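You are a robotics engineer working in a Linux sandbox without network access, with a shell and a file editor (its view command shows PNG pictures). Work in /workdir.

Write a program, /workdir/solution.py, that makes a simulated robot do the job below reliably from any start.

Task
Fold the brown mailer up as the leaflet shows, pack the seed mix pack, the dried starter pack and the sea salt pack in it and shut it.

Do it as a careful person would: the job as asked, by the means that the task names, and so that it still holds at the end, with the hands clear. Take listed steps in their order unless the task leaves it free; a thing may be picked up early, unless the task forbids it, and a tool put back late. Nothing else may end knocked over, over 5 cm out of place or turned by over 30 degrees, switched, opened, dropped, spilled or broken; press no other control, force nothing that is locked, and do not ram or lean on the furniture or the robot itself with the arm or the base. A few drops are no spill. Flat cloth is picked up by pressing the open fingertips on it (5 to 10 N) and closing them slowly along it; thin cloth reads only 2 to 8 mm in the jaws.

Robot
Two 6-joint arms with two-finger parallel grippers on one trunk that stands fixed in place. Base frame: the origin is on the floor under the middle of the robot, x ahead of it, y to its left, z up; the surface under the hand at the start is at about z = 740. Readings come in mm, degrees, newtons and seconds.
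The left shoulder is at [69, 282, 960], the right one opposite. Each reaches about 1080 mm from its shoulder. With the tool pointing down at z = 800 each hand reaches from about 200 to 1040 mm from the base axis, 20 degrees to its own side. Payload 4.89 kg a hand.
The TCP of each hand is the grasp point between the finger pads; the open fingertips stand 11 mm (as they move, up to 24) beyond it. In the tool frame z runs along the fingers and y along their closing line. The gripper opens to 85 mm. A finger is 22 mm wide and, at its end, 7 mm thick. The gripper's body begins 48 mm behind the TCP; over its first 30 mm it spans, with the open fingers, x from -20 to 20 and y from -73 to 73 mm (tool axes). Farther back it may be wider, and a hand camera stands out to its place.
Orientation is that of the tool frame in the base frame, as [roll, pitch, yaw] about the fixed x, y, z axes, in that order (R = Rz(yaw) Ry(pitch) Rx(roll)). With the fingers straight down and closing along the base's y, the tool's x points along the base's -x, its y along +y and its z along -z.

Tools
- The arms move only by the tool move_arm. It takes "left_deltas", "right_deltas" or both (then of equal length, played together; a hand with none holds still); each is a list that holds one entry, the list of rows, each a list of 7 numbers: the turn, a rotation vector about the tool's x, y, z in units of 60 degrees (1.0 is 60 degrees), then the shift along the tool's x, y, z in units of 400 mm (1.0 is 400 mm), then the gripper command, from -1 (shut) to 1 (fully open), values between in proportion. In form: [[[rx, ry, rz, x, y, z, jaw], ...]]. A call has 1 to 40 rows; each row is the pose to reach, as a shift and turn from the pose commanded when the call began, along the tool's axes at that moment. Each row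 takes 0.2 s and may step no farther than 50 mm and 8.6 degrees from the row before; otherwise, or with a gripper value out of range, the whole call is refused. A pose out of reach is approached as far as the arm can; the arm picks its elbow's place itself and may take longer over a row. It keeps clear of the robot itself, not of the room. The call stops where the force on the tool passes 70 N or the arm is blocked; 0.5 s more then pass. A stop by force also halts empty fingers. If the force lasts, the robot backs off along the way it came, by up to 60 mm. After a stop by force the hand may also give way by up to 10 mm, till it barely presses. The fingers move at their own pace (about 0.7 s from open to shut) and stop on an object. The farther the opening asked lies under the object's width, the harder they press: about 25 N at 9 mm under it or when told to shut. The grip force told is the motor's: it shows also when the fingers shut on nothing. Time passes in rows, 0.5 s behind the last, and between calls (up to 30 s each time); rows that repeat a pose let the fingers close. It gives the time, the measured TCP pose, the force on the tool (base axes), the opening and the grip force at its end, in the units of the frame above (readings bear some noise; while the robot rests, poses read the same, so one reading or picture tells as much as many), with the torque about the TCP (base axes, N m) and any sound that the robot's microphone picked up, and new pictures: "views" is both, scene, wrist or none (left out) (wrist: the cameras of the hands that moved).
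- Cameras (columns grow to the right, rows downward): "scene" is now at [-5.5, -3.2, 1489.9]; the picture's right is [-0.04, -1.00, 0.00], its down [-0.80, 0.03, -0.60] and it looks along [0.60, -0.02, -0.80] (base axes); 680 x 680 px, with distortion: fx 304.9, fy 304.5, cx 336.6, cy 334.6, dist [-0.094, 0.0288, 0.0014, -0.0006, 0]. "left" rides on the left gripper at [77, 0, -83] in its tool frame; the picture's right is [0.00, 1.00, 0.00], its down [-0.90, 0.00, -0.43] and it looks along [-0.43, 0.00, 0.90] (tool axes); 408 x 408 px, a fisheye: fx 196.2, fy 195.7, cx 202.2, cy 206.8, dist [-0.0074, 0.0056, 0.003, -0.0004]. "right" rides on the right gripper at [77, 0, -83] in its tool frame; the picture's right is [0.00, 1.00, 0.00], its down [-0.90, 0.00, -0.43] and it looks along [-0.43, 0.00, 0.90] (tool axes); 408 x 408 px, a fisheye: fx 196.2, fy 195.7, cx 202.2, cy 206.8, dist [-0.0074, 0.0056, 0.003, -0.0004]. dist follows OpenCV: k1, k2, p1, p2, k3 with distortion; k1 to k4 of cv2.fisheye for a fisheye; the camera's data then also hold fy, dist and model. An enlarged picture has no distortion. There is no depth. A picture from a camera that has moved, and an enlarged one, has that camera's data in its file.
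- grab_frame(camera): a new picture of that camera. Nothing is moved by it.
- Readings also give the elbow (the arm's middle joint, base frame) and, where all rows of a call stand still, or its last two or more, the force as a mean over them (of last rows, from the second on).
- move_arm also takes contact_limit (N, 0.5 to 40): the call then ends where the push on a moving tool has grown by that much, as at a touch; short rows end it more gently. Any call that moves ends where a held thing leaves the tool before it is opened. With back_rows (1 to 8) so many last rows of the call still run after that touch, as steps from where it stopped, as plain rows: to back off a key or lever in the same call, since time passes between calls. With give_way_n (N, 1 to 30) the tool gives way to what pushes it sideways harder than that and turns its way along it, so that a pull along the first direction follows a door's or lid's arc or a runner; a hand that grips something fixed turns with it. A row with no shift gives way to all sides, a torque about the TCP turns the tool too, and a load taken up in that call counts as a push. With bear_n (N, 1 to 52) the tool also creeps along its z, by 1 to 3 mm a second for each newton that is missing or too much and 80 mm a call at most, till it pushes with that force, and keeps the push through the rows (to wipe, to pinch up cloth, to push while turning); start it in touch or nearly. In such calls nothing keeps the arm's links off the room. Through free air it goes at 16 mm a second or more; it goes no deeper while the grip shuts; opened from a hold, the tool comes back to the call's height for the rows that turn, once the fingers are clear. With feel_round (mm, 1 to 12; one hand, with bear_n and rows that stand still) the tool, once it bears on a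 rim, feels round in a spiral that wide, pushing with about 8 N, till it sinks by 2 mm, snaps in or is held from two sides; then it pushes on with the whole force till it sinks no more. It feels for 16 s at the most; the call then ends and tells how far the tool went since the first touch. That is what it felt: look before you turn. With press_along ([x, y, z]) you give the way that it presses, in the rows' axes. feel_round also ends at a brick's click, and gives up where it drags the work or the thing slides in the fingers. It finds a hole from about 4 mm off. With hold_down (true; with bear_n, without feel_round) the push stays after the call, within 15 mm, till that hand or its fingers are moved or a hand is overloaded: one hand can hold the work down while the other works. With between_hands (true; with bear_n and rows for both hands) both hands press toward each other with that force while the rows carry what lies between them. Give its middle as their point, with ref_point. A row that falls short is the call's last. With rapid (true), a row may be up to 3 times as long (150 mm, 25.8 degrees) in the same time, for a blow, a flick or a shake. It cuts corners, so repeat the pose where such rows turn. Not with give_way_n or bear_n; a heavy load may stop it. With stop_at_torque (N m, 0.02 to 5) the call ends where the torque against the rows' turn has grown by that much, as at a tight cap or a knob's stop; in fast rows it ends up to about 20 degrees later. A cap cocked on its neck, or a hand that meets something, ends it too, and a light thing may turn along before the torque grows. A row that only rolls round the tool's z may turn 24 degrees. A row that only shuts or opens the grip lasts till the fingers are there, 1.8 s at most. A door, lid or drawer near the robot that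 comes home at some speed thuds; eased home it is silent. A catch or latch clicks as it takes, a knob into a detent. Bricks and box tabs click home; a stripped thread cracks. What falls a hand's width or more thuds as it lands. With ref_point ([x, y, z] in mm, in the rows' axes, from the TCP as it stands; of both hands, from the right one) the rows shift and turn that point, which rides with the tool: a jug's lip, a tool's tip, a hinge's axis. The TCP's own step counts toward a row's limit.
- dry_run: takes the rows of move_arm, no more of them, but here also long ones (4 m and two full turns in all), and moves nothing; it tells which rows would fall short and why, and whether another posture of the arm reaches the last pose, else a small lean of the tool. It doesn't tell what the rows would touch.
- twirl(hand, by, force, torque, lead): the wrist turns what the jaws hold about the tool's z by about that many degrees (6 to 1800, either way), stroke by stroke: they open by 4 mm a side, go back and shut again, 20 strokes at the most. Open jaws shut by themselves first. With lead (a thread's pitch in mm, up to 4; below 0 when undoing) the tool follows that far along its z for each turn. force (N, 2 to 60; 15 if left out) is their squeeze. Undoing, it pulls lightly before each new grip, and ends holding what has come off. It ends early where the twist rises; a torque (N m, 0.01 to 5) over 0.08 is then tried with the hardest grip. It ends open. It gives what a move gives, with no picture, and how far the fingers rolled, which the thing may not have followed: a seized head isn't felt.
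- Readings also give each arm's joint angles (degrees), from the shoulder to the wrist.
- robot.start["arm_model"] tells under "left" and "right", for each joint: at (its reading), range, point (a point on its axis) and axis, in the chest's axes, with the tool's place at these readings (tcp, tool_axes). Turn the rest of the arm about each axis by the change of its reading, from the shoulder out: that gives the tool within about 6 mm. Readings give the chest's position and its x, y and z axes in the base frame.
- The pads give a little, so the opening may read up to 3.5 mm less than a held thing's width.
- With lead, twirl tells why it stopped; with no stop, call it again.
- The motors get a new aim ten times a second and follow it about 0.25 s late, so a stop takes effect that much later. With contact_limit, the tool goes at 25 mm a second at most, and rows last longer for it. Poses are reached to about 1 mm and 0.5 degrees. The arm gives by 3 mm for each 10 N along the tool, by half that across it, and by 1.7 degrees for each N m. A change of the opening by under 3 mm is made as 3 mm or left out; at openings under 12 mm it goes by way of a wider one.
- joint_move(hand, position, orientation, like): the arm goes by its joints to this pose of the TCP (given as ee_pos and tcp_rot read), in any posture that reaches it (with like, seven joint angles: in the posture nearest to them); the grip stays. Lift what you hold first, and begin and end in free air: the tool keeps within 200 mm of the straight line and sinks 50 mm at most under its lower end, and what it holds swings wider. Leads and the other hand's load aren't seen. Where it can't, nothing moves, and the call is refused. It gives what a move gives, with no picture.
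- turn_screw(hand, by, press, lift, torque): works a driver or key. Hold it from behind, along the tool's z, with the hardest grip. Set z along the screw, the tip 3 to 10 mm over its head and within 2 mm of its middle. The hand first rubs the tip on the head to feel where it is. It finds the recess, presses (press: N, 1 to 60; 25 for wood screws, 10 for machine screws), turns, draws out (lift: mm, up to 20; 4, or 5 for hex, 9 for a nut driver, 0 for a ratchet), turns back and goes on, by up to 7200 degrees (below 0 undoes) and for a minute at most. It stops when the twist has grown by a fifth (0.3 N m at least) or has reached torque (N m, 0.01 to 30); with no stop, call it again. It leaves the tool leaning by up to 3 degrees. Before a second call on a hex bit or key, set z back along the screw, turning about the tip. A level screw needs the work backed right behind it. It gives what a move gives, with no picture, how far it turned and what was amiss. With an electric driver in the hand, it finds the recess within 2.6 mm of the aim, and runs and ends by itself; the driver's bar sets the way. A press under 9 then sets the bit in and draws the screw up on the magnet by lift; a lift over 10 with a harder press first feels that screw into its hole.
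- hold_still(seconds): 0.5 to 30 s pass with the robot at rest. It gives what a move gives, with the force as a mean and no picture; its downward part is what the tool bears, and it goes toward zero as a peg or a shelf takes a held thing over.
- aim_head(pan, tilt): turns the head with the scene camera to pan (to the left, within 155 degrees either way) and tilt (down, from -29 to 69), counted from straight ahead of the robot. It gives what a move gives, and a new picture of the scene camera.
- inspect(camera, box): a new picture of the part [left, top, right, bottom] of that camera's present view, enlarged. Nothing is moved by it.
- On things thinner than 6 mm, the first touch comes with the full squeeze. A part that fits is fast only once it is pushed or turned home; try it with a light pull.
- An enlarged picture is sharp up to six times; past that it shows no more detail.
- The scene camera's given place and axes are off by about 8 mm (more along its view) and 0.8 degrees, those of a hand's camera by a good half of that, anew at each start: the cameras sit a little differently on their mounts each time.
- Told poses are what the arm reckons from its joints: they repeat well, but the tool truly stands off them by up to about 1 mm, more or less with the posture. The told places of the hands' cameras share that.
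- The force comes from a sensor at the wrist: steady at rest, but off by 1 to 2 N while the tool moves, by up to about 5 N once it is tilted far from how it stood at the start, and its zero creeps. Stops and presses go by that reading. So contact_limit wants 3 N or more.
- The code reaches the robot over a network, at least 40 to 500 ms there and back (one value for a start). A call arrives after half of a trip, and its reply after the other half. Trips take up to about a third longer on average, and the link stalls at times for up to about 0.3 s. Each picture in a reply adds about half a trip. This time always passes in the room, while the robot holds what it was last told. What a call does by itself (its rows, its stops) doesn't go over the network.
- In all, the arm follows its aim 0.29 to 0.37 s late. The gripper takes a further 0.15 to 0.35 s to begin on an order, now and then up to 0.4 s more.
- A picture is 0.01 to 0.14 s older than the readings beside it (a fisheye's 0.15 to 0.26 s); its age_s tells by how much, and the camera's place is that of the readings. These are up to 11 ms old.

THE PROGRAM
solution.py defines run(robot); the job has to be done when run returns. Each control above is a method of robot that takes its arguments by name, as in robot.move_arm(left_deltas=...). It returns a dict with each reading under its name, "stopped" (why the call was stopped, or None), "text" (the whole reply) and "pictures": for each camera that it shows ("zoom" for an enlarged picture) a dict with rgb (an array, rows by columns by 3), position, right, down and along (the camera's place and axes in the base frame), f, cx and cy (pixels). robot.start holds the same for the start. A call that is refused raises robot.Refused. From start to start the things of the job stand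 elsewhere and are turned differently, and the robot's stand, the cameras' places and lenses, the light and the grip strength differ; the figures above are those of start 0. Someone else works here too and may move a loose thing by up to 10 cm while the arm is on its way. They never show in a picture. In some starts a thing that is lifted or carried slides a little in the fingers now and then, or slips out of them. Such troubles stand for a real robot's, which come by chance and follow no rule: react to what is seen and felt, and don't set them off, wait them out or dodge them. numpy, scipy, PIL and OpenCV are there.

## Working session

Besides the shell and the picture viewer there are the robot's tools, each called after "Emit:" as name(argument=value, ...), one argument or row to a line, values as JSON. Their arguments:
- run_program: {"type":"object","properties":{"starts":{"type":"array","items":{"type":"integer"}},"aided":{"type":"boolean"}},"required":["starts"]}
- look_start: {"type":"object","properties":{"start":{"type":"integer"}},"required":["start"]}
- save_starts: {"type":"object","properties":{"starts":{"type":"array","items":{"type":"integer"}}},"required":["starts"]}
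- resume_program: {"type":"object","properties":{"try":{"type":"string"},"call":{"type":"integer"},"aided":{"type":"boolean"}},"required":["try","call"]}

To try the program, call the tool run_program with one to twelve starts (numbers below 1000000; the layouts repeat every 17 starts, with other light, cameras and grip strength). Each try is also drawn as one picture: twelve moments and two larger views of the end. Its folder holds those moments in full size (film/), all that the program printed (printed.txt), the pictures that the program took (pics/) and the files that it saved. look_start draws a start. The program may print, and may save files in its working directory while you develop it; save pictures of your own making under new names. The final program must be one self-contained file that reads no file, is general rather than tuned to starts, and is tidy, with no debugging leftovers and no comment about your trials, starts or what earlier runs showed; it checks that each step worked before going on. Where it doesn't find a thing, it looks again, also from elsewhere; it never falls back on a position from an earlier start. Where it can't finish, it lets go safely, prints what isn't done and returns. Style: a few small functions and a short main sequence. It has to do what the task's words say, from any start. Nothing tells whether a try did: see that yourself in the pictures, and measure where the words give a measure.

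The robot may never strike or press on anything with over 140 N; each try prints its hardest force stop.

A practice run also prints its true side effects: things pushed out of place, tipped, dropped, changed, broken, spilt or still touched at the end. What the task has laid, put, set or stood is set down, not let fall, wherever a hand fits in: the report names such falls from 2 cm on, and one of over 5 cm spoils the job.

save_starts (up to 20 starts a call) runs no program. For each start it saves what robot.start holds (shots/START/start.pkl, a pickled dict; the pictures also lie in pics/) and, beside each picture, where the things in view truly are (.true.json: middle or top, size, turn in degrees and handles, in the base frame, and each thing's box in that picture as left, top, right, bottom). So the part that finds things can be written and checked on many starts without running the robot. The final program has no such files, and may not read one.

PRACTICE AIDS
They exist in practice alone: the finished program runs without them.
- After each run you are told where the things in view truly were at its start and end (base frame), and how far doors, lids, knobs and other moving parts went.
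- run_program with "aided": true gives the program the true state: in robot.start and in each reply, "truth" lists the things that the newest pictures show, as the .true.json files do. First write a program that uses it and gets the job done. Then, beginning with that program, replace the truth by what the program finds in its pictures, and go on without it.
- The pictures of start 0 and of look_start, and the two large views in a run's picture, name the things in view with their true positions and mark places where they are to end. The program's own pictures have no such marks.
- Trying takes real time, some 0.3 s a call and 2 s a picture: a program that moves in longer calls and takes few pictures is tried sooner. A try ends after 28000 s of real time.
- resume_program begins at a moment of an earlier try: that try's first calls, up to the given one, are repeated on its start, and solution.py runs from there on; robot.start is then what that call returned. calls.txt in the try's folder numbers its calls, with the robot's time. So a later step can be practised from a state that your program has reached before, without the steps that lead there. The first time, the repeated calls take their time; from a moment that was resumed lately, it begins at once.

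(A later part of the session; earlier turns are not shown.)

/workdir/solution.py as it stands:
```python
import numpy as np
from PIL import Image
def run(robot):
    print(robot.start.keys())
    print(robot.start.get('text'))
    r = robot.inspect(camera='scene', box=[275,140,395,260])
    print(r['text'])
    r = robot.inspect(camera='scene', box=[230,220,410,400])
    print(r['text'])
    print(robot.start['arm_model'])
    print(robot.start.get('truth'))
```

View /workdir/pics/all.png

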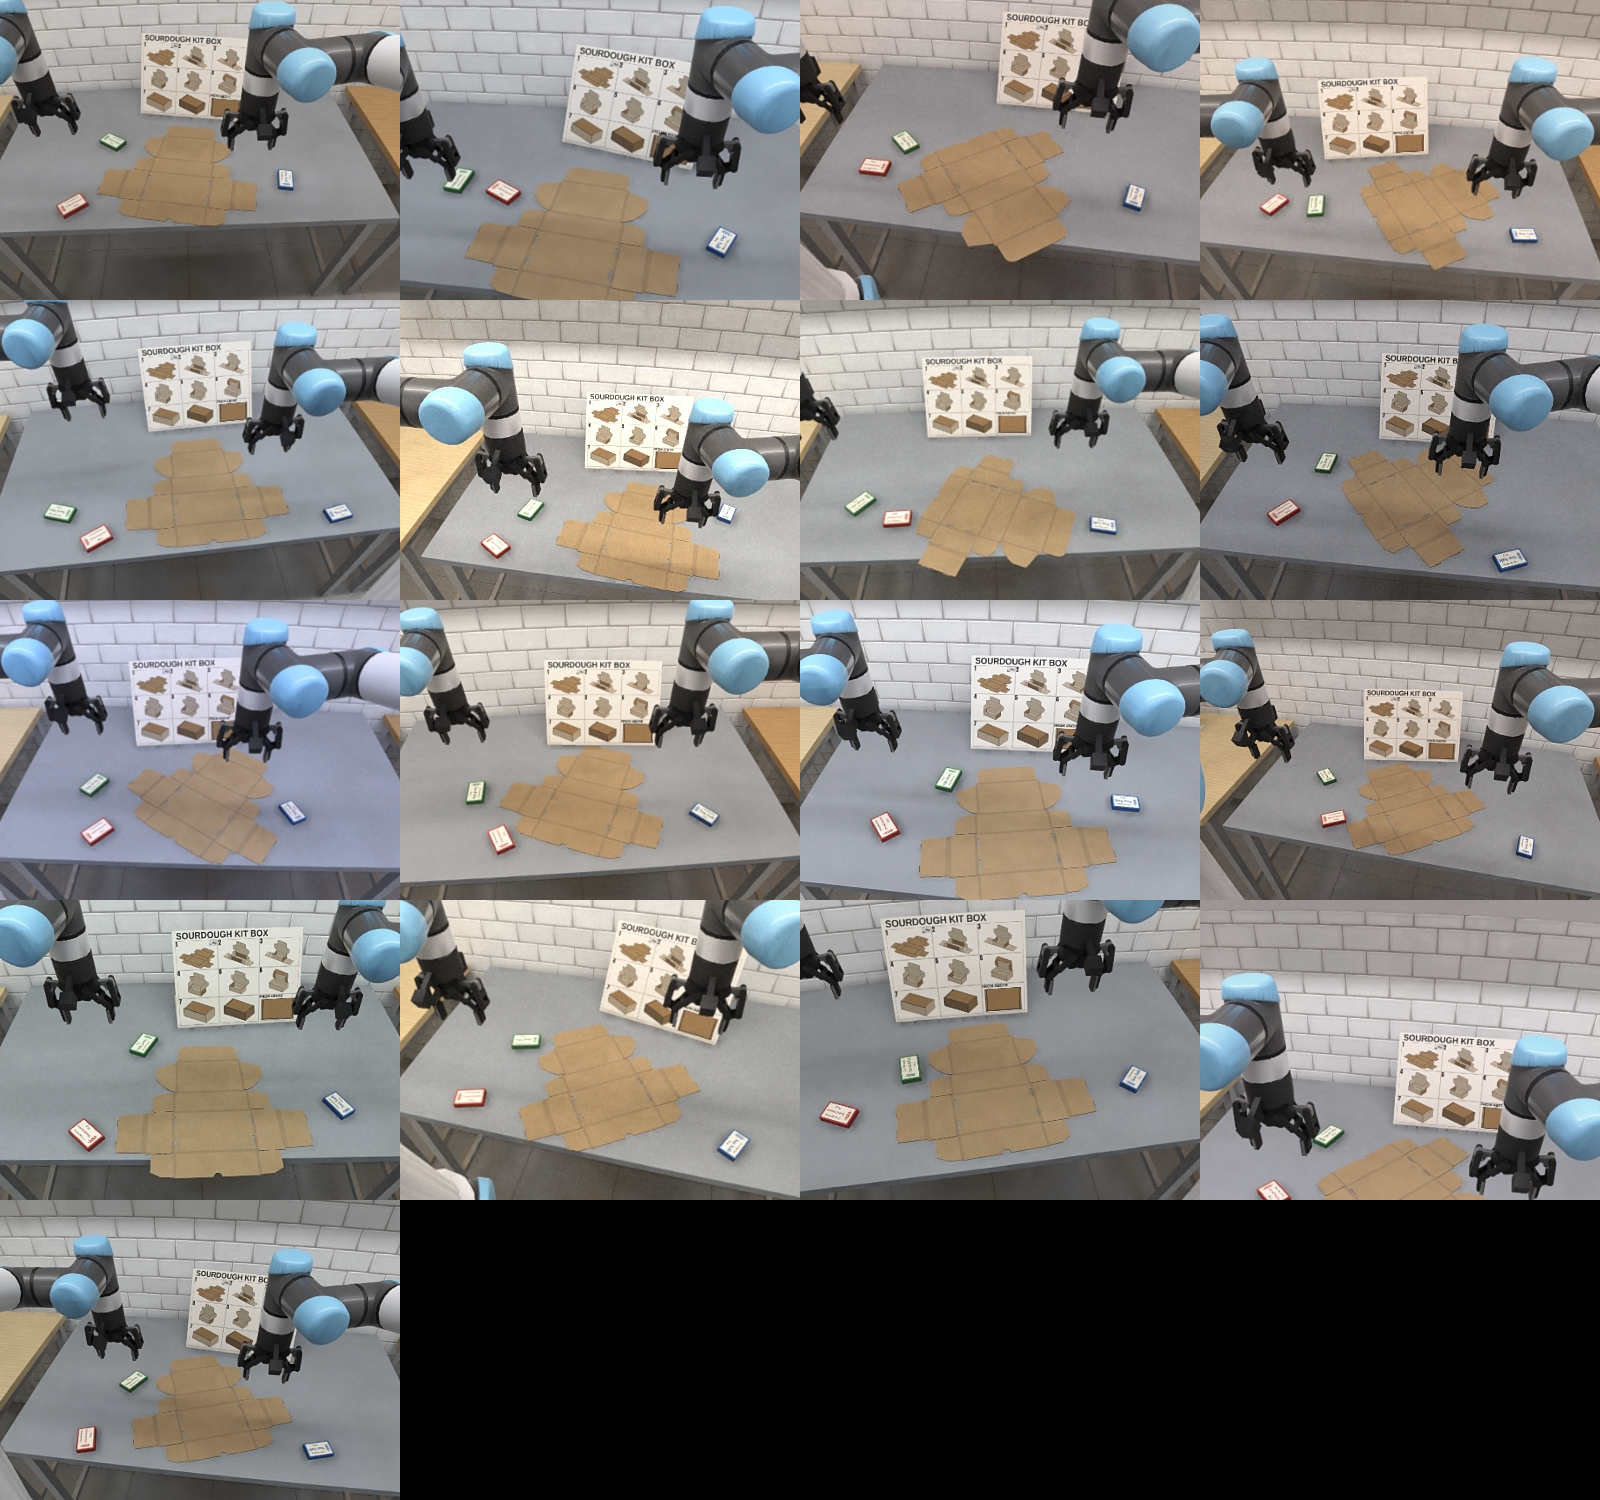

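```bash
cd /workdir; cat > geo.py <<'EOF'
import json,numpy as np,collections
acc=collections.defaultdict(lambda:collections.defaultdict(list))
for s in range(17):
    seen={}
    for c in ['scene','left','right']:
        d=json.load(open(f'shots/{s}/pics/000_{c}.true.json'))
        for t in d['things']: seen[t['name']]=t
    m=seen['brown mailer']; a=np.radians(m['yaw']); c=np.array(m['centre']);c[2]=740
    R=np.array([[np.cos(a),-np.sin(a),0],[np.sin(a),np.cos(a),0],[0,0,1]])
    for n,t in seen.items():
        if 'moves' in t:
            acc[n]['centre'].append(R.T@(np.array(t['centre'])-c))
            acc[n]['pivot'].append(R.T@(np.array(t['pivot'])-c))
            acc[n]['axis'].append(R.T@(np.array(t['axis'])))
            acc[n]['so'].append(t['shut_open'])
            if 'handles' in t: acc[n]['h'].append(R.T@(np.array(t['handles'][0])-c))
np.set_printoptions(precision=1,suppress=True)
for n in sorted(acc):
    print(n[13:],len(acc[n]['centre']),{k:np.mean(v,0) for k,v in acc[n].items()})
EOF
python3 geo.py; cat shots/0/pics/000_scene.true.json | head -c 1500; python3 -c "import mujoco" ; pip list 2>/dev/null | head -50
```

```text
back wall 10 {'centre': array([-0.1, 99.6,  1. ]), 'pivot': array([-0. , 63.8,  1. ]), 'axis': array([1., 0., 0.]), 'so': array([90.,  0.])}
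front wall 10 {'centre': array([  0.1, -99.3,   1. ]), 'pivot': array([  0.1, -64. ,   1. ]), 'axis': array([-1., -0.,  0.]), 'so': array([90.,  0.])}
left back ear 13 {'centre': array([-134. ,   97.9,    1. ]), 'pivot': array([-104.9,  100.1,    1. ]), 'axis': array([-0.,  1.,  0.]), 'so': array([90.,  0.]), 'h': array([-157.1,   94.2,    1. ])}
left front ear 8 {'centre': array([-133.7,  -98.4,    1. ]), 'pivot': array([-104.9, -100.4,    1. ]), 'axis': array([-0.,  1.,  0.]), 'so': array([90.,  0.]), 'h': array([-156.8,  -94.4,    1. ])}
left inner wall 13 {'centre': array([-221.3,   -0.2,    1. ]), 'pivot': array([-186. ,    0.1,    1. ]), 'axis': array([-0.,  1.,  0.]), 'so': array([90.,  0.]), 'h': array([-248.4,   -0.1,    1. ])}
left lid wing 8 {'centre': array([-123.8,  197.8,    1. ]), 'pivot': array([-97.2, 195.7,   1. ]), 'axis': array([-0.,  1.,  0.]), 'so': array([90.,  0.]), 'h': array([-151.2,  210.7,    1. ])}
left outer wall 10 {'centre': array([-144. ,    0.2,    1. ]), 'pivot': array([-108.3,   -0. ,    1. ]), 'axis': array([-0.,  1.,  0.]), 'so': array([90.,  0.])}
left wall top 11 {'centre': array([-183.1,   -0.2,    1. ]), 'pivot': array([-179.3,   -0.1,    1. ]), 'axis': array([-0.,  1.,  0.]), 'so': array([90.,  0.])}
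lid 5 {'centre': array([  0. , 197.3,   1. ]), 'pivot': array([  0.1, 134.8,   1. ]), 'axis': array([ 1., -0.,  0.]), 'so': array([90.,  0.])}
right back ear 15 {'centre': array([133.6,  98.4,   1. ]), 'pivot': array([104.6, 100.3,   1. ]), 'axis': array([ 0., -1.,  0.]), 'so': array([90.,  0.]), 'h': array([156.6,  94.4,   1. ])}
right front ear 17 {'centre': array([133.8, -98. ,   1. ]), 'pivot': array([ 105. , -100.1,    1. ]), 'axis': array([ 0., -1.,  0.]), 'so': array([90.,  0.]), 'h': array([157.1, -94.1,   1. ])}
right inner wall 15 {'centre': array([220.9,   0.4,   1. ]), 'pivot': array([186.1,   0.4,   1. ]), 'axis': array([ 0., -1.,  0.]), 'so': array([90.,  0.]), 'h': array([248.3,   0.4,   1. ])}
right lid wing 13 {'centre': array([123.5, 198. ,   1. ]), 'pivot': array([ 96.7, 195.7,   1. ]), 'axis': array([ 0., -1.,  0.]), 'so': array([90.,  0.]), 'h': array([150.7, 210.9,   1. ])}
right outer wall 16 {'centre': array([144. ,   0.3,   1. ]), 'pivot': array([108.2,   0.1,   1. ]), 'axis': array([ 0., -1.,  0.]), 'so': array([90.,  0.])}
right wall top 16 {'centre': array([182.8,   0.4,   1. ]), 'pivot': array([179.1,   0.3,   1. ]), 'axis': array([ 0., -1.,  0.]), 'so': array([90.,  0.])}
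tuck flap 5 {'centre': array([ -0.1, 291.8,   1. ]), 'pivot': array([ -0.2, 259.6,   1. ]), 'axis': array([ 1., -0.,  0.]), 'so': array([90.,  0.]), 'h': array([ -0.3, 315.7,   1. ])}
{"time_s": 0.0, "things": [{"name": "brown mailer", "centre": [648.0, 32.0, 741.0], "size": [216.0, 128.0, 3.0], "yaw": -101.0, "tilt": 0, "foot_top_z": [740.0, 743.0], "box": [280, 291, 353, 328]}, {"name": "seed mix pack", "centre": [888.0, 271.0, 748.0], "size": [90.0, 55.0, 16.0], "yaw": -126.0, "tilt": 0, "foot_top_z": [740.0, 756.0], "box": [239, 252, 267, 272]}, {"name": "brown mailer inside", "top": [652.0, 31.0, 743.0], "size": [172.0, 101.0], "yaw": -101.0}, {"name": "dried starter pack", "centre": [587.0, 361.0, 748.0], "size": [85.0, 55.0, 16.0], "yaw": -53.0, "tilt": 0, "foot_top_z": [740.0, 756.0], "box": [196, 313, 229, 339]}, {"name": "sea salt pack", "centre": [667.0, -329.0, 748.0], "size": [80.0, 50.0, 16.0], "yaw": -10.0, "tilt": 0, "foot_top_z": [740.0, 756.0], "box": [417, 289, 434, 311]}, {"name": "brown mailer right inner wall", "centre": [608.0, -185.0, 741.0], "handles": [[603.0, -212.0, 741.0]], "moves": "turns", "axis": [-0.98, 0.18, 0.0], "pivot": [614.0, -151.0, 741.0], "now": 0.0, "shut_open": [90.0, 0.0], "box": [373, 301, 397, 331]}, {"name": "brown mailer right front ear", "centre": [527.0, -81.0, 741.0], "handles": [[527.0, -105.0, 741.0]], "moves": "turns", "axis": [-0.98, 0.18, 0.0], "pivot": [531.0, -53.0, 741.0], "now": -0.0, "shut_open": [90.0, 0.0], "box": [344, 328, 366, 346]}, {"name": "brown mailer right wall top", "centre": [615.0, -148.0, 741.0], "moves": "turns", "axis": [-0.98, 0.18, 0.0], "pivot": [615.0, -144.0, 741.0], "now":
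```

```bash
cd /workdir; mkdir -p dev; cat > dev/base.py <<'EOF'
import numpy as np, cv2
from scipy.spatial.transform import Rotation as Rot, Slerp
np.set_printoptions(precision=1, suppress=True, linewidth=200)
SIDES = ('left', 'right')

def unit(v):
    v = np.asarray(v, float)
    return v / np.linalg.norm(v)

def pose(R, p):
    T = np.eye(4); T[:3, :3] = R; T[:3, 3] = p
    return T

def rot(axis, deg):
    return Rot.from_rotvec(unit(axis) * np.radians(deg)).as_matrix()

def tool(p, z=(0, 0, -1), x=(-1, 0, 0)):
    z = unit(z); x = unit(np.asarray(x, float) - z * np.dot(x, z))
    return pose(np.column_stack([x, np.cross(z, x), z]), p)

def blend(A, B, s):
    w = Rot.from_matrix(A[:3, :3].T @ B[:3, :3]).as_rotvec()
    return pose(A[:3, :3] @ Rot.from_rotvec(w * s).as_matrix(), A[:3, 3] + s * (B[:3, 3] - A[:3, 3]))

def gap(A, B):
    return np.linalg.norm(A[:3, 3] - B[:3, 3]), np.degrees(Rot.from_matrix(A[:3, :3].T @ B[:3, :3]).magnitude())

class Rig:
    def __init__(self, robot):
        self.robot = robot
        self.last = robot.start
        self.cmd = {s: self.measured(s) for s in SIDES}
        self.jaw = {s: self.last[s + '_width'] for s in SIDES}
        self.n = 0
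    def measured(self, s):
        return pose(Rot.from_euler('xyz', self.last[s + '_tcp_rot'], degrees=True).as_matrix(), self.last[s + '_ee_pos'])
    def force(self, s):
        return np.array(self.last[s + '_force'])
    def play(self, rows, **opts):
        n = max(len(r) for r in rows.values())
        for i in range(0, n, 40):
            args = {}; ends = {}
            for s, r in rows.items():
                r = (r + [r[-1]] * (n - len(r)))[i:i + 40]
                inv = np.linalg.inv(self.cmd[s])
                args[s + '_deltas'] = [[[*map(float, Rot.from_matrix((inv @ T)[:3, :3]).as_rotvec() / np.radians(60)), *map(float, (inv @ T)[:3, 3] / 400), float(np.clip(j / 42.5 - 1, -1, 1))] for T, j in r]]
                ends[s] = r[-1]
            self.last = self.robot.move_arm(**args, **opts)
            self.n += 1
            for s in rows:
                self.cmd[s], self.jaw[s] = ends[s]
                if self.last['stopped'] or 'bear_n' in opts or 'give_way_n' in opts:
                    self.cmd[s] = self.measured(s)
            if self.last['stopped']:
                print('stopped:', self.last['stopped'])
                break
        return self.last
    def go(self, left=None, right=None, step=40, turn=8, **opts):
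        """each: list of waypoints T or (T, jaw)"""
        ways = {s: w if isinstance(w, list) else [w] for s, w in zip(SIDES, (left, right)) if w is not None}
        m = max(len(w) for w in ways.values())
        rows = {s: [] for s in ways}
        at = {s: (self.cmd[s], self.jaw[s]) for s in ways}
        for k in range(m):
            to = {}
            for s, w in ways.items():
                g = w[min(k, len(w) - 1)]
                to[s] = g if isinstance(g, tuple) else (g, at[s][1])
            n = 1
            for s in ways:
                d, a = gap(at[s][0], to[s][0])
                n = max(n, int(np.ceil(d / step)), int(np.ceil(a / turn)))
            for s in ways:
                rows[s] += [(blend(at[s][0], to[s][0], (i + 1) / n), to[s][1]) for i in range(n)]
            at = to
        return self.play(rows, **opts)

def truth(r):
    return {t['name'].replace('brown mailer ', ''): t for t in r.get('truth', [])}

def mailer_frame(r):
    t = truth(r)['brown mailer']
    return pose(rot((0, 0, 1), t['yaw']), [*t['centre'][:2], 740.0])

def angles(r):
    T = truth(r)
    m = T.get('brown mailer', {})
    return 'box %s %s tilt %s | ' % (m.get('centre'), m.get('yaw'), m.get('tilt')) + ', '.join('%s %g' % (n, t['now']) for n, t in sorted(T.items()) if 'now' in t and abs(t['now']) > 0.5)

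def project(cam, P):
    P = np.asarray(P, float)
    Q = (P.reshape(-1, 3) - cam['position']) @ np.array([cam['right'], cam['down'], cam['along']]).T
    fy = cam.get('fy', cam['f'])
    x, y = Q[:, 0] / Q[:, 2], Q[:, 1] / Q[:, 2]
    d = cam.get('dist')
    if cam.get('model') == 'fisheye':
        r = np.hypot(Q[:, 0], Q[:, 1]) + 1e-9
        th = np.arctan2(r, Q[:, 2])
        k = th * (1 + d[0] * th**2 + d[1] * th**4 + d[2] * th**6 + d[3] * th**8) / r
        x, y = Q[:, 0] * k, Q[:, 1] * k
    elif d is not None:
        r2 = x * x + y * y
        k = 1 + d[0] * r2 + d[1] * r2**2 + d[4] * r2**3
        x, y = x * k + 2 * d[2] * x * y + d[3] * (r2 + 2 * x * x), y * k + d[2] * (r2 + 2 * y * y) + 2 * d[3] * x * y
    return np.stack([cam['f'] * x + cam['cx'], fy * y + cam['cy']], -1).reshape(*P.shape[:-1], 2)

def zoom_at(robot, camera, cam, P, half):
    u, v = project(cam, P)
    n = cam['rgb'].shape[0]
    u = np.clip(u, half, n - half); v = np.clip(v, half, n - half)
    return robot.inspect(camera=camera, box=[int(u - half), int(v - half), int(u + half), int(v + half)])
EOF
cat > dev/mk.sh <<'EOF'
#!/bin/bash
cd /workdir; cat "$@" > solution.py; python3 -c "import ast;ast.parse(open('solution.py').read())"
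EOF
chmod +x dev/mk.sh
cat > dev/e1.py <<'EOF'
def run(robot):
    g = Rig(robot)
    M = mailer_frame(robot.start)
    print(M)
    def look(p):
        # camera looks straight down at p from 260 mm
        T = M @ tool((0,0,0), z=(0, -np.sin(np.radians(25.5)), -np.cos(np.radians(25.5))), x=(0,-1,0))
        T[:3,3] = (M @ [*p, 260, 1])[:3] - T[:3,:3] @ [77,0,-83]
        return T
    g.go(left=tool((500,500,1020)))
    for p in [(140,-60),(140,170),(0,-60),(0,200)]:
        r = g.go(right=look(p), views='wrist')
        print(r['text'])
        r = robot.inspect(camera='right', box=[102,107,302,307])
        print(r['text'], r['pictures']['zoom']['rgb'].shape, {k:v for k,v in r['pictures']['zoom'].items() if k!='rgb'})
    r = g.go(right=tool((500,-500,1020)), views='scene')
    robot.inspect(camera='scene', box=[275,140,395,260])
EOF
dev/mk.sh dev/base.py dev/e1.py
```

```text
(no output)
```

Emit:
run_program(
  starts=[0],
  aided=true,
)

```text
start 0: the program ran to its end; ended at 16 s after 11 calls; force stops 0; side effects: none; picture: runs/003_start0/film.png
truly, at the start (base frame, mm): brown mailer middle [648.0, 32.0, 741.0], turned -101.0 degrees; seed mix pack middle [888.0, 271.0, 748.0], turned -126.0 degrees; brown mailer inside top [652.0, 31.0, 743.0], turned -101.0 degrees; dried starter pack middle [587.0, 361.0, 748.0], turned -53.0 degrees; sea salt pack middle [667.0, -329.0, 748.0], turned -10.0 degrees; brown mailer right inner wall middle [608.0, -185.0, 741.0], turned to 0.0 degrees (shut 90.0, open 0.0); brown mailer right front ear middle [527.0, -81.0, 741.0], turned to -0.0 degrees (shut 90.0, open 0.0); brown mailer right wall top middle [615.0, -148.0, 741.0], turned to 0.0 degrees (shut 90.0, open 0.0); brown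 mailer right outer wall middle [622.0, -109.0, 741.0], turned to 0.0 degrees (shut 90.0, open 0.0); brown mailer left inner wall middle [689.0, 249.0, 741.0], turned to 0.0 degrees (shut 90.0, open 0.0); brown mailer left wall top middle [682.0, 212.0, 741.0], turned to 0.0 degrees (shut 90.0, open 0.0); brown mailer left front ear middle [576.0, 182.0, 741.0], turned to -0.0 degrees (shut 90.0, open 0.0); brown mailer left outer wall middle [675.0, 174.0, 741.0], turned to 0.0 degrees (shut 90.0, open 0.0); brown mailer right back ear middle [720.0, -117.0, 741.0], turned to 0.0 degrees (shut 90.0, open 0.0); brown mailer front wall middle [551.0, 50.0, 741.0], turned to 0.0 degrees (shut 90.0, open 0.0); brown mailer left back ear middle [769.0, 146.0, 741.0], turned to 0.0 degrees (shut 90.0, open 0.0)
truly, at the end (base frame, mm): brown mailer middle [648.0, 32.0, 741.0], turned -101.0 degrees; seed mix pack middle [888.0, 271.0, 748.0], turned -126.0 degrees; brown mailer inside top [652.0, 31.0, 743.0], turned -101.0 degrees; dried starter pack middle [587.0, 361.0, 748.0], turned -53.0 degrees; sea salt pack middle [667.0, -329.0, 748.0], turned -10.0 degrees; brown mailer left inner wall middle [689.0, 249.0, 741.0], turned to 0.0 degrees (shut 90.0, open 0.0); brown mailer left front ear middle [576.0, 182.0, 741.0], turned to -0.0 degrees (shut 90.0, open 0.0); brown mailer left wall top middle [682.0, 212.0, 741.0], turned to 0.0 degrees (shut 90.0, open 0.0)
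truly, parts that move: brown mailer right inner wall turns from 90 (shut) to 0 (open) degrees: 0 at the start, 0 to 0 on the way, 0 at the end; brown mailer right front ear turns from 90 (shut) to 0 (open) degrees: -0 at the start, -0 to -0 on the way, -0 at the end; brown mailer right wall top turns from 90 (shut) to 0 (open) degrees: 0 at the start, 0 to 0 on the way, 0 at the end; brown mailer right outer wall turns from 90 (shut) to 0 (open) degrees: 0 at the start, 0 to 0 on the way, 0 at the end; brown mailer left inner wall turns from 90 (shut) to 0 (open) degrees: 0 at the start, 0 to 0 on the way, 0 at the end; brown mailer left wall top turns from 90 (shut) to 0 (open) degrees: 0 at the start, 0 to 0 on the way, 0 at the end; brown mailer left front ear turns from 90 (shut) to 0 (open) degrees: -0 at the start, -0 to -0 on the way, -0 at the end; brown mailer left outer wall turns from 90 (shut) to 0 (open) degrees: 0 at the start, 0 to 0 on the way, 0 at the end
n, tilt: [-2.3, 52.9]
1.66 times; it has an f, cx and cy of its own (408, 408, 3) {'position': array([ 782.9, -137.2,  999.8]), 'right': array([ 0.2,  1. , -0. ]), 'down': array([ 1. , -0.2,  0. ]), 'along': array([ 0., -0., -1.]), 'f': 326.3, 'cx': 204.4, 'cy': 203.2, 'age_s': 0.242}
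clock: 8.4
left_ee_pos: [499.8, 499.8, 1020.0]
left_tcp_rot: [180.0, 0.0, 180.0]
left_force: [0.0, 0.4, -0.3]
left_ft_torque: [-0.04, -0.01, -0.01]
left_width: 85.2
left_finger_force: 0.1
left_joint angles: [-27.8, -6.3, 0.0, 114.2, 107.9, 90.0, -27.8]
left_elbow: [22.0, 392.0, 1382.0]
right_ee_pos: [617.7, 37.4, 890.5]
right_tcp_rot: [-179.7, -25.2, 168.9]
right_force: [-0.8, -1.1, -0.7]
right_ft_torque: [0.14, -0.06, -0.07]
right_width: 85.2
right_finger_force: 0.0
right_joint angles: [23.9, 46.7, 0.0, 58.8, 84.4, 76.1, 32.3]
right_elbow: [339.8, -288.1, 1251.0]
right joints allow a turn about the tool's z of: [140.0, -200.0]
chest position: [0.1, -0.2, 960.2]
chest axes: [[1.0, 0.0, 0.0], [0.0, 1.0, 0.0001], [0.0, -0.0001, 1.0]]
head pan, tilt: [-2.3, 52.9]
1.66 times; it has an f, cx and cy of its own (408, 408, 3) {'position': array([584.2,  44.5, 999.1]), 'right': array([ 0.2,  1. , -0. ]), 'down': array([ 1. , -0.2,  0. ]), 'along': array([ 0., -0., -1.]), 'f': 326.3, 'cx': 204.4, 'cy': 203.2, 'age_s': 0.23}
clock: 10.6
left_ee_pos: [499.9, 500.0, 1020.0]
left_tcp_rot: [180.0, 0.0, 180.0]
left_force: [-0.2, 0.3, -0.6]
left_ft_torque: [-0.04, -0.03, -0.01]
left_width: 85.2
left_finger_force: 0.1
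left_joint angles: [-27.8, -6.3, 0.0, 114.2, 107.9, 90.0, -27.8]
left_elbow: [22.0, 392.0, 1382.0]
right_ee_pos: [757.8, 9.3, 891.7]
right_tcp_rot: [-180.0, -25.0, 168.9]
right_force: [-0.3, 0.0, -0.3]
right_ft_torque: [0.01, -0.03, 0.01]
right_width: 85.2
right_finger_force: 0.0
right_joint angles: [18.6, 75.1, 0.0, 3.2, 56.3, 77.9, 27.3]
right_elbow: [446.8, -283.0, 1068.9]
right hand out of reach, approached as far as the arm can: row 4 (row 4: joint 3 at its end (1 is at the shoulder); short by 6.0 mm and 0.0 degrees)
right joints allow a turn about the tool's z of: [140.0, -200.0]
chest position: [0.0, -0.1, 960.2]
chest axes: [[1.0, 0.0, 0.0001], [0.0, 1.0, -0.0001], [-0.0001, 0.0001, 1.0]]
head pan, tilt: [-2.3, 52.9]
1.66 times; it has an f, cx and cy of its own (408, 408, 3) {'position': array([723.5,  16.1, 999.8]), 'right': array([0.2, 1. , 0. ]), 'down': array([ 1. , -0.2,  0. ]), 'along': array([ 0., -0., -1.]), 'f': 326.3, 'cx': 204.4, 'cy': 203.2, 'age_s': 0.227}
```

```bash
cd /workdir; ls runs/003_start0/pics; cat runs/003_start0/calls.txt | cut -c1-200; cat > dev/sheet.py <<'EOF'
import sys,glob
from PIL import Image, ImageDraw
out=sys.argv[1]; cols=int(sys.argv[2]); size=int(sys.argv[3]); fs=sys.argv[4:]
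rows=(len(fs)+cols-1)//cols
W=Image.new('RGB',(cols*size,rows*size))
for i,f in enumerate(fs):
    im=Image.open(f).convert('RGB'); k=size/max(im.size); im=im.resize((int(im.size[0]*k),int(im.size[1]*k)),Image.LANCZOS)
    ImageDraw.Draw(im).text((3,3),f.split('/')[-1],fill=(255,255,0))
    W.paste(im,((i%cols)*size,(i//cols)*size))
W.save(out)
EOF
python3 dev/sheet.py pics/s.png 3 520 $(ls runs/003_start0/pics/*.png | tail -n +4 | head -9)
```

```text
000_left.json
000_left.png
000_right.json
000_right.png
000_scene.json
000_scene.png
002_right.json
002_right.png
003_zoom.json
003_zoom.png
004_right.json
004_right.png
006_zoom.json
006_zoom.png
007_right.json
007_right.png
008_zoom.json
008_zoom.png
009_right.json
009_right.png
010_zoom.json
010_zoom.png
011_scene.json
011_scene.png
012_zoom.json
012_zoom.png
1 1.9 s move_arm
2 3.5 s move_arm
3 3.7 s inspect
4 5.9 s move_arm
5 6.1 s inspect
6 8.4 s move_arm
7 8.7 s inspect
8 10.6 s move_arm
9 10.8 s inspect
10 15.2 s move_arm
11 15.4 s inspect
```

View /workdir/pics/s.png

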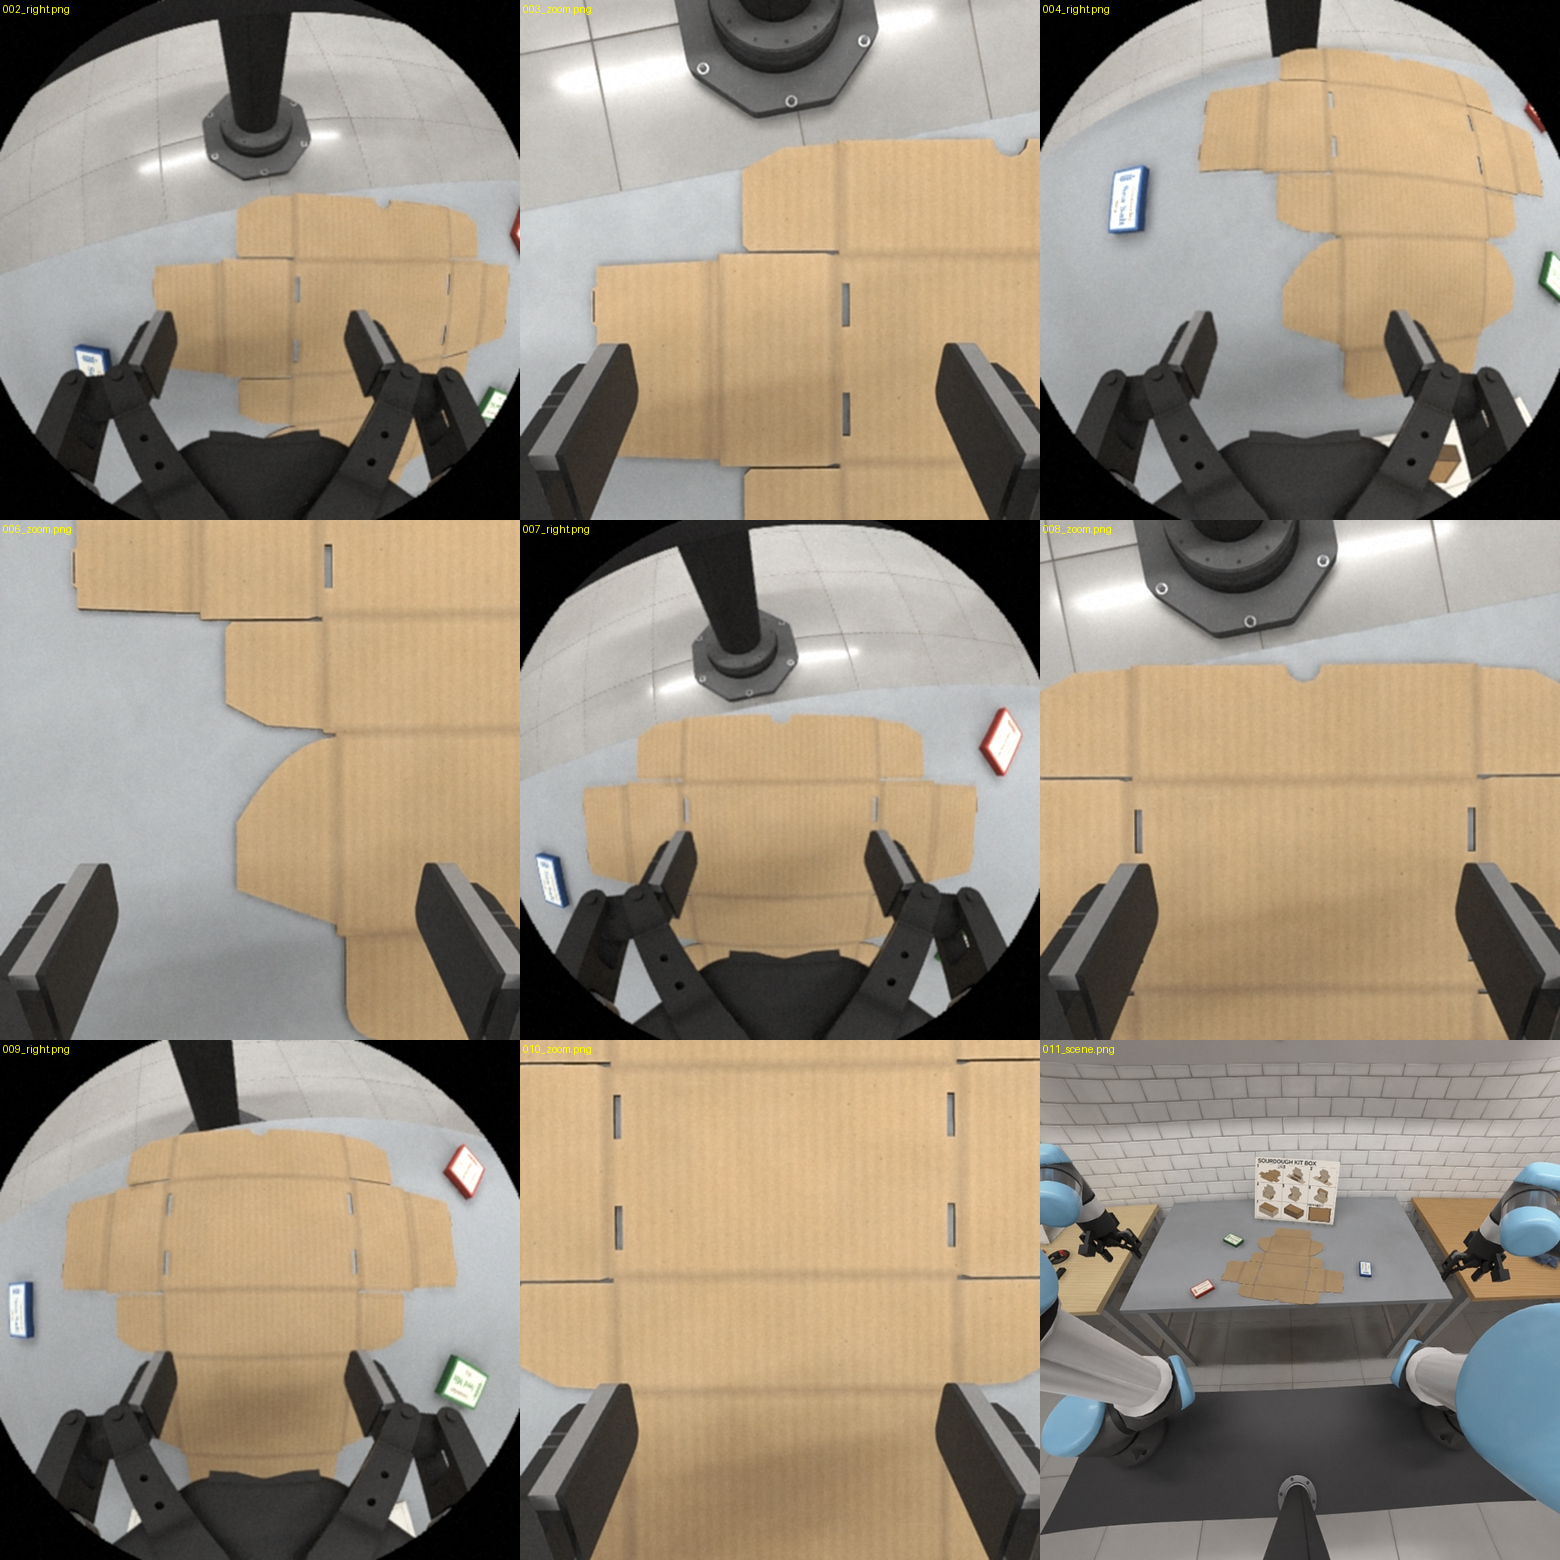

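```bash
cd /workdir; cat > dev/ortho.py <<'EOF'
import sys,json; sys.path.insert(0,'dev')
from base import *
def load(f):
    c=json.load(open(f+'.json')); c={k:(np.array(v) if isinstance(v,list) else v) for k,v in c.items()}
    c['rgb']=cv2.imread(f+'.png')[...,::-1].copy(); return c
def ortho(c,M,x0,x1,y0,y1,k,z=3):
    X,Y=np.meshgrid(np.arange(x0,x1,1/k),np.arange(y1,y0,-1/k))
    P=np.stack([X,Y,0*X+z],-1)@M[:3,:3].T+M[:3,3]
    uv=project(c,P).astype(np.float32)
    im=cv2.remap(c['rgb'],uv[...,0],uv[...,1],cv2.INTER_CUBIC)
    return im
def grid(im,x0,x1,y0,y1,k,d=20):
    for x in range(int(np.ceil(x0/d)*d),x1,d):
        for y in range(int(np.ceil(y0/d)*d),y1,d):
            cv2.drawMarker(im,(int((x-x0)*k),int((y1-y)*k)),(255,0,0),cv2.MARKER_CROSS,5)
        cv2.putText(im,str(x),(int((x-x0)*k)-10,12),0,0.4,(0,0,255))
    for y in range(int(np.ceil(y0/d)*d),y1,d): cv2.putText(im,str(y),(2,int((y1-y)*k)+4),0,0.4,(0,0,255))
    return im
if __name__=='__main__':
    M=pose(rot((0,0,1),-100.6),[648,32,740])
    a=grid(ortho(load('runs/003_start0/pics/003_zoom'),M,80,280,-150,90,4),80,280,-150,90,4)
    b=grid(ortho(load('runs/003_start0/pics/006_zoom'),M,60,260,10,340,4),60,260,10,340,4)
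    W=np.zeros((1320,1600,3),np.uint8); W[:960,:800]=a; W[:,800:]=b
    cv2.imwrite('pics/s.png',W[...,::-1])
EOF
python3 dev/ortho.py
```

```text
(no output)
```

View /workdir/pics/s.png

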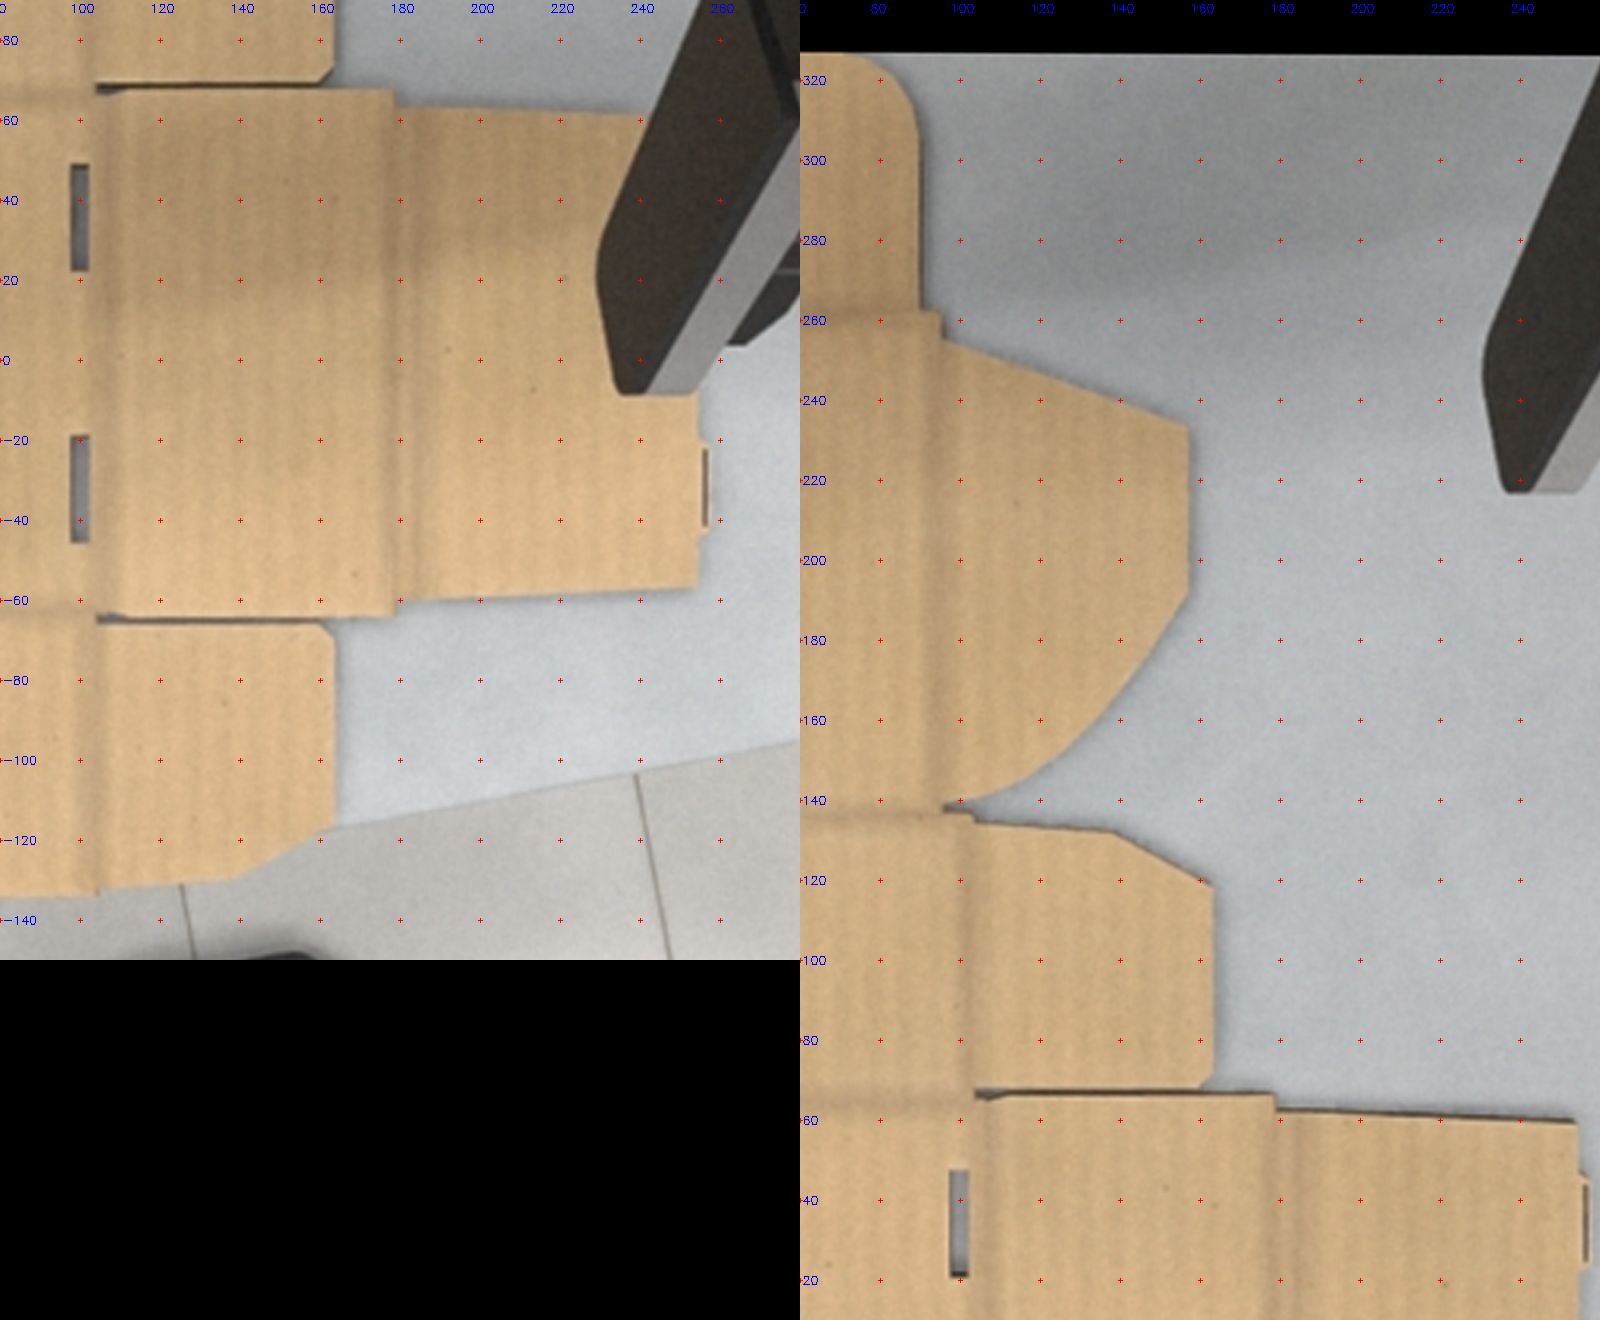

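View /workdir/runs/003_start0/pics/012_zoom.png

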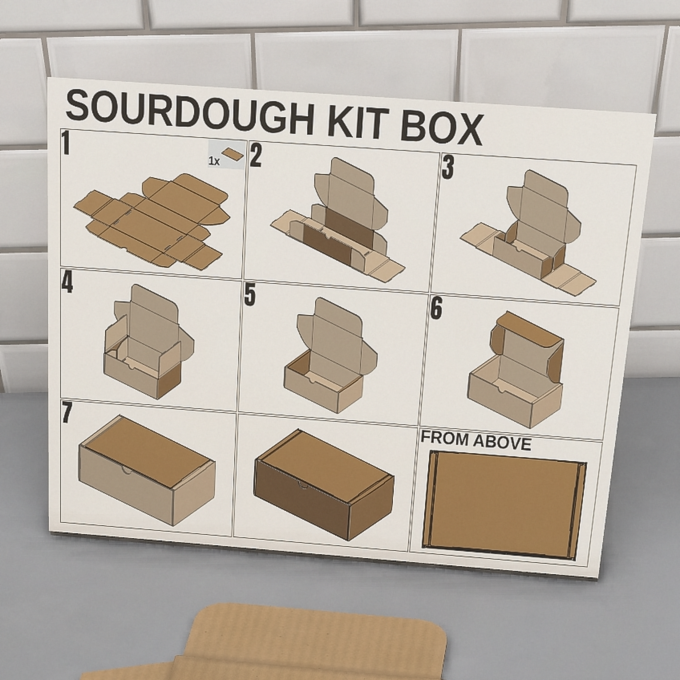

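```bash
cd /workdir; cat > dev/e2.py <<'EOF'
def run(robot):
    g = Rig(robot)
    M = pose(rot((0,0,1),-100.6),[648,32,740])
    Mi = np.linalg.inv(M)
    def P(p, z=(0,0,-1), x=(0,-1,0)):
        return M @ tool(p, z, x)
    def rep(tag, s='right'):
        print(tag, 'call', g.n, (Mi @ g.measured(s))[:3,3], 'F', Mi[:3,:3] @ g.force(s), 'FL', Mi[:3,:3] @ g.force('left'), g.last['stopped'])
    g.go(left=(P((-40,0,60)),0), right=(P((290,0,60)),0))
    g.go(left=P((-40,0,35)), right=P((290,0,35)))
    r = g.go(right=P((290,0,10)), contact_limit=3, step=1.5); rep('touch table'); print(r['text'])
    r = g.go(left=P((-40,0,10)), contact_limit=3, step=1.5); rep('touch base','left')
    r = g.go(left=[g.cmd['left']]*8, bear_n=15, hold_down=True); rep('hold','left'); print(r['text'])
    r = robot.hold_still(seconds=1); g.last=r; rep('still'); rep('still','left')
    z = (Mi @ g.measured('right'))[2,3]
    for dz in (0.3,0.6,0.9,1.2,1.5):
        g.go(right=[P((290,0,z+dz))]*3); rep('up')
    r = g.go(right=P((255,0,z+1.0)), contact_limit=3, step=1.5); rep('touch edge')
    x = (Mi @ g.measured('right'))[0,3]
    r = g.go(right=[g.cmd['right']]*3); rep('still')
    for a in (3,6,10,15,20):
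        r = g.go(right=P((x-69*(1-np.cos(np.radians(a)))-0.3,0,z+1+69*np.sin(np.radians(a)))), step=2, views='wrist'); rep('lift %d'%a)
        print(angles(r))
    robot.inspect(camera='scene', box=[290,250,420,380])
EOF
dev/mk.sh dev/base.py dev/e2.py
```

```text
(no output)
```

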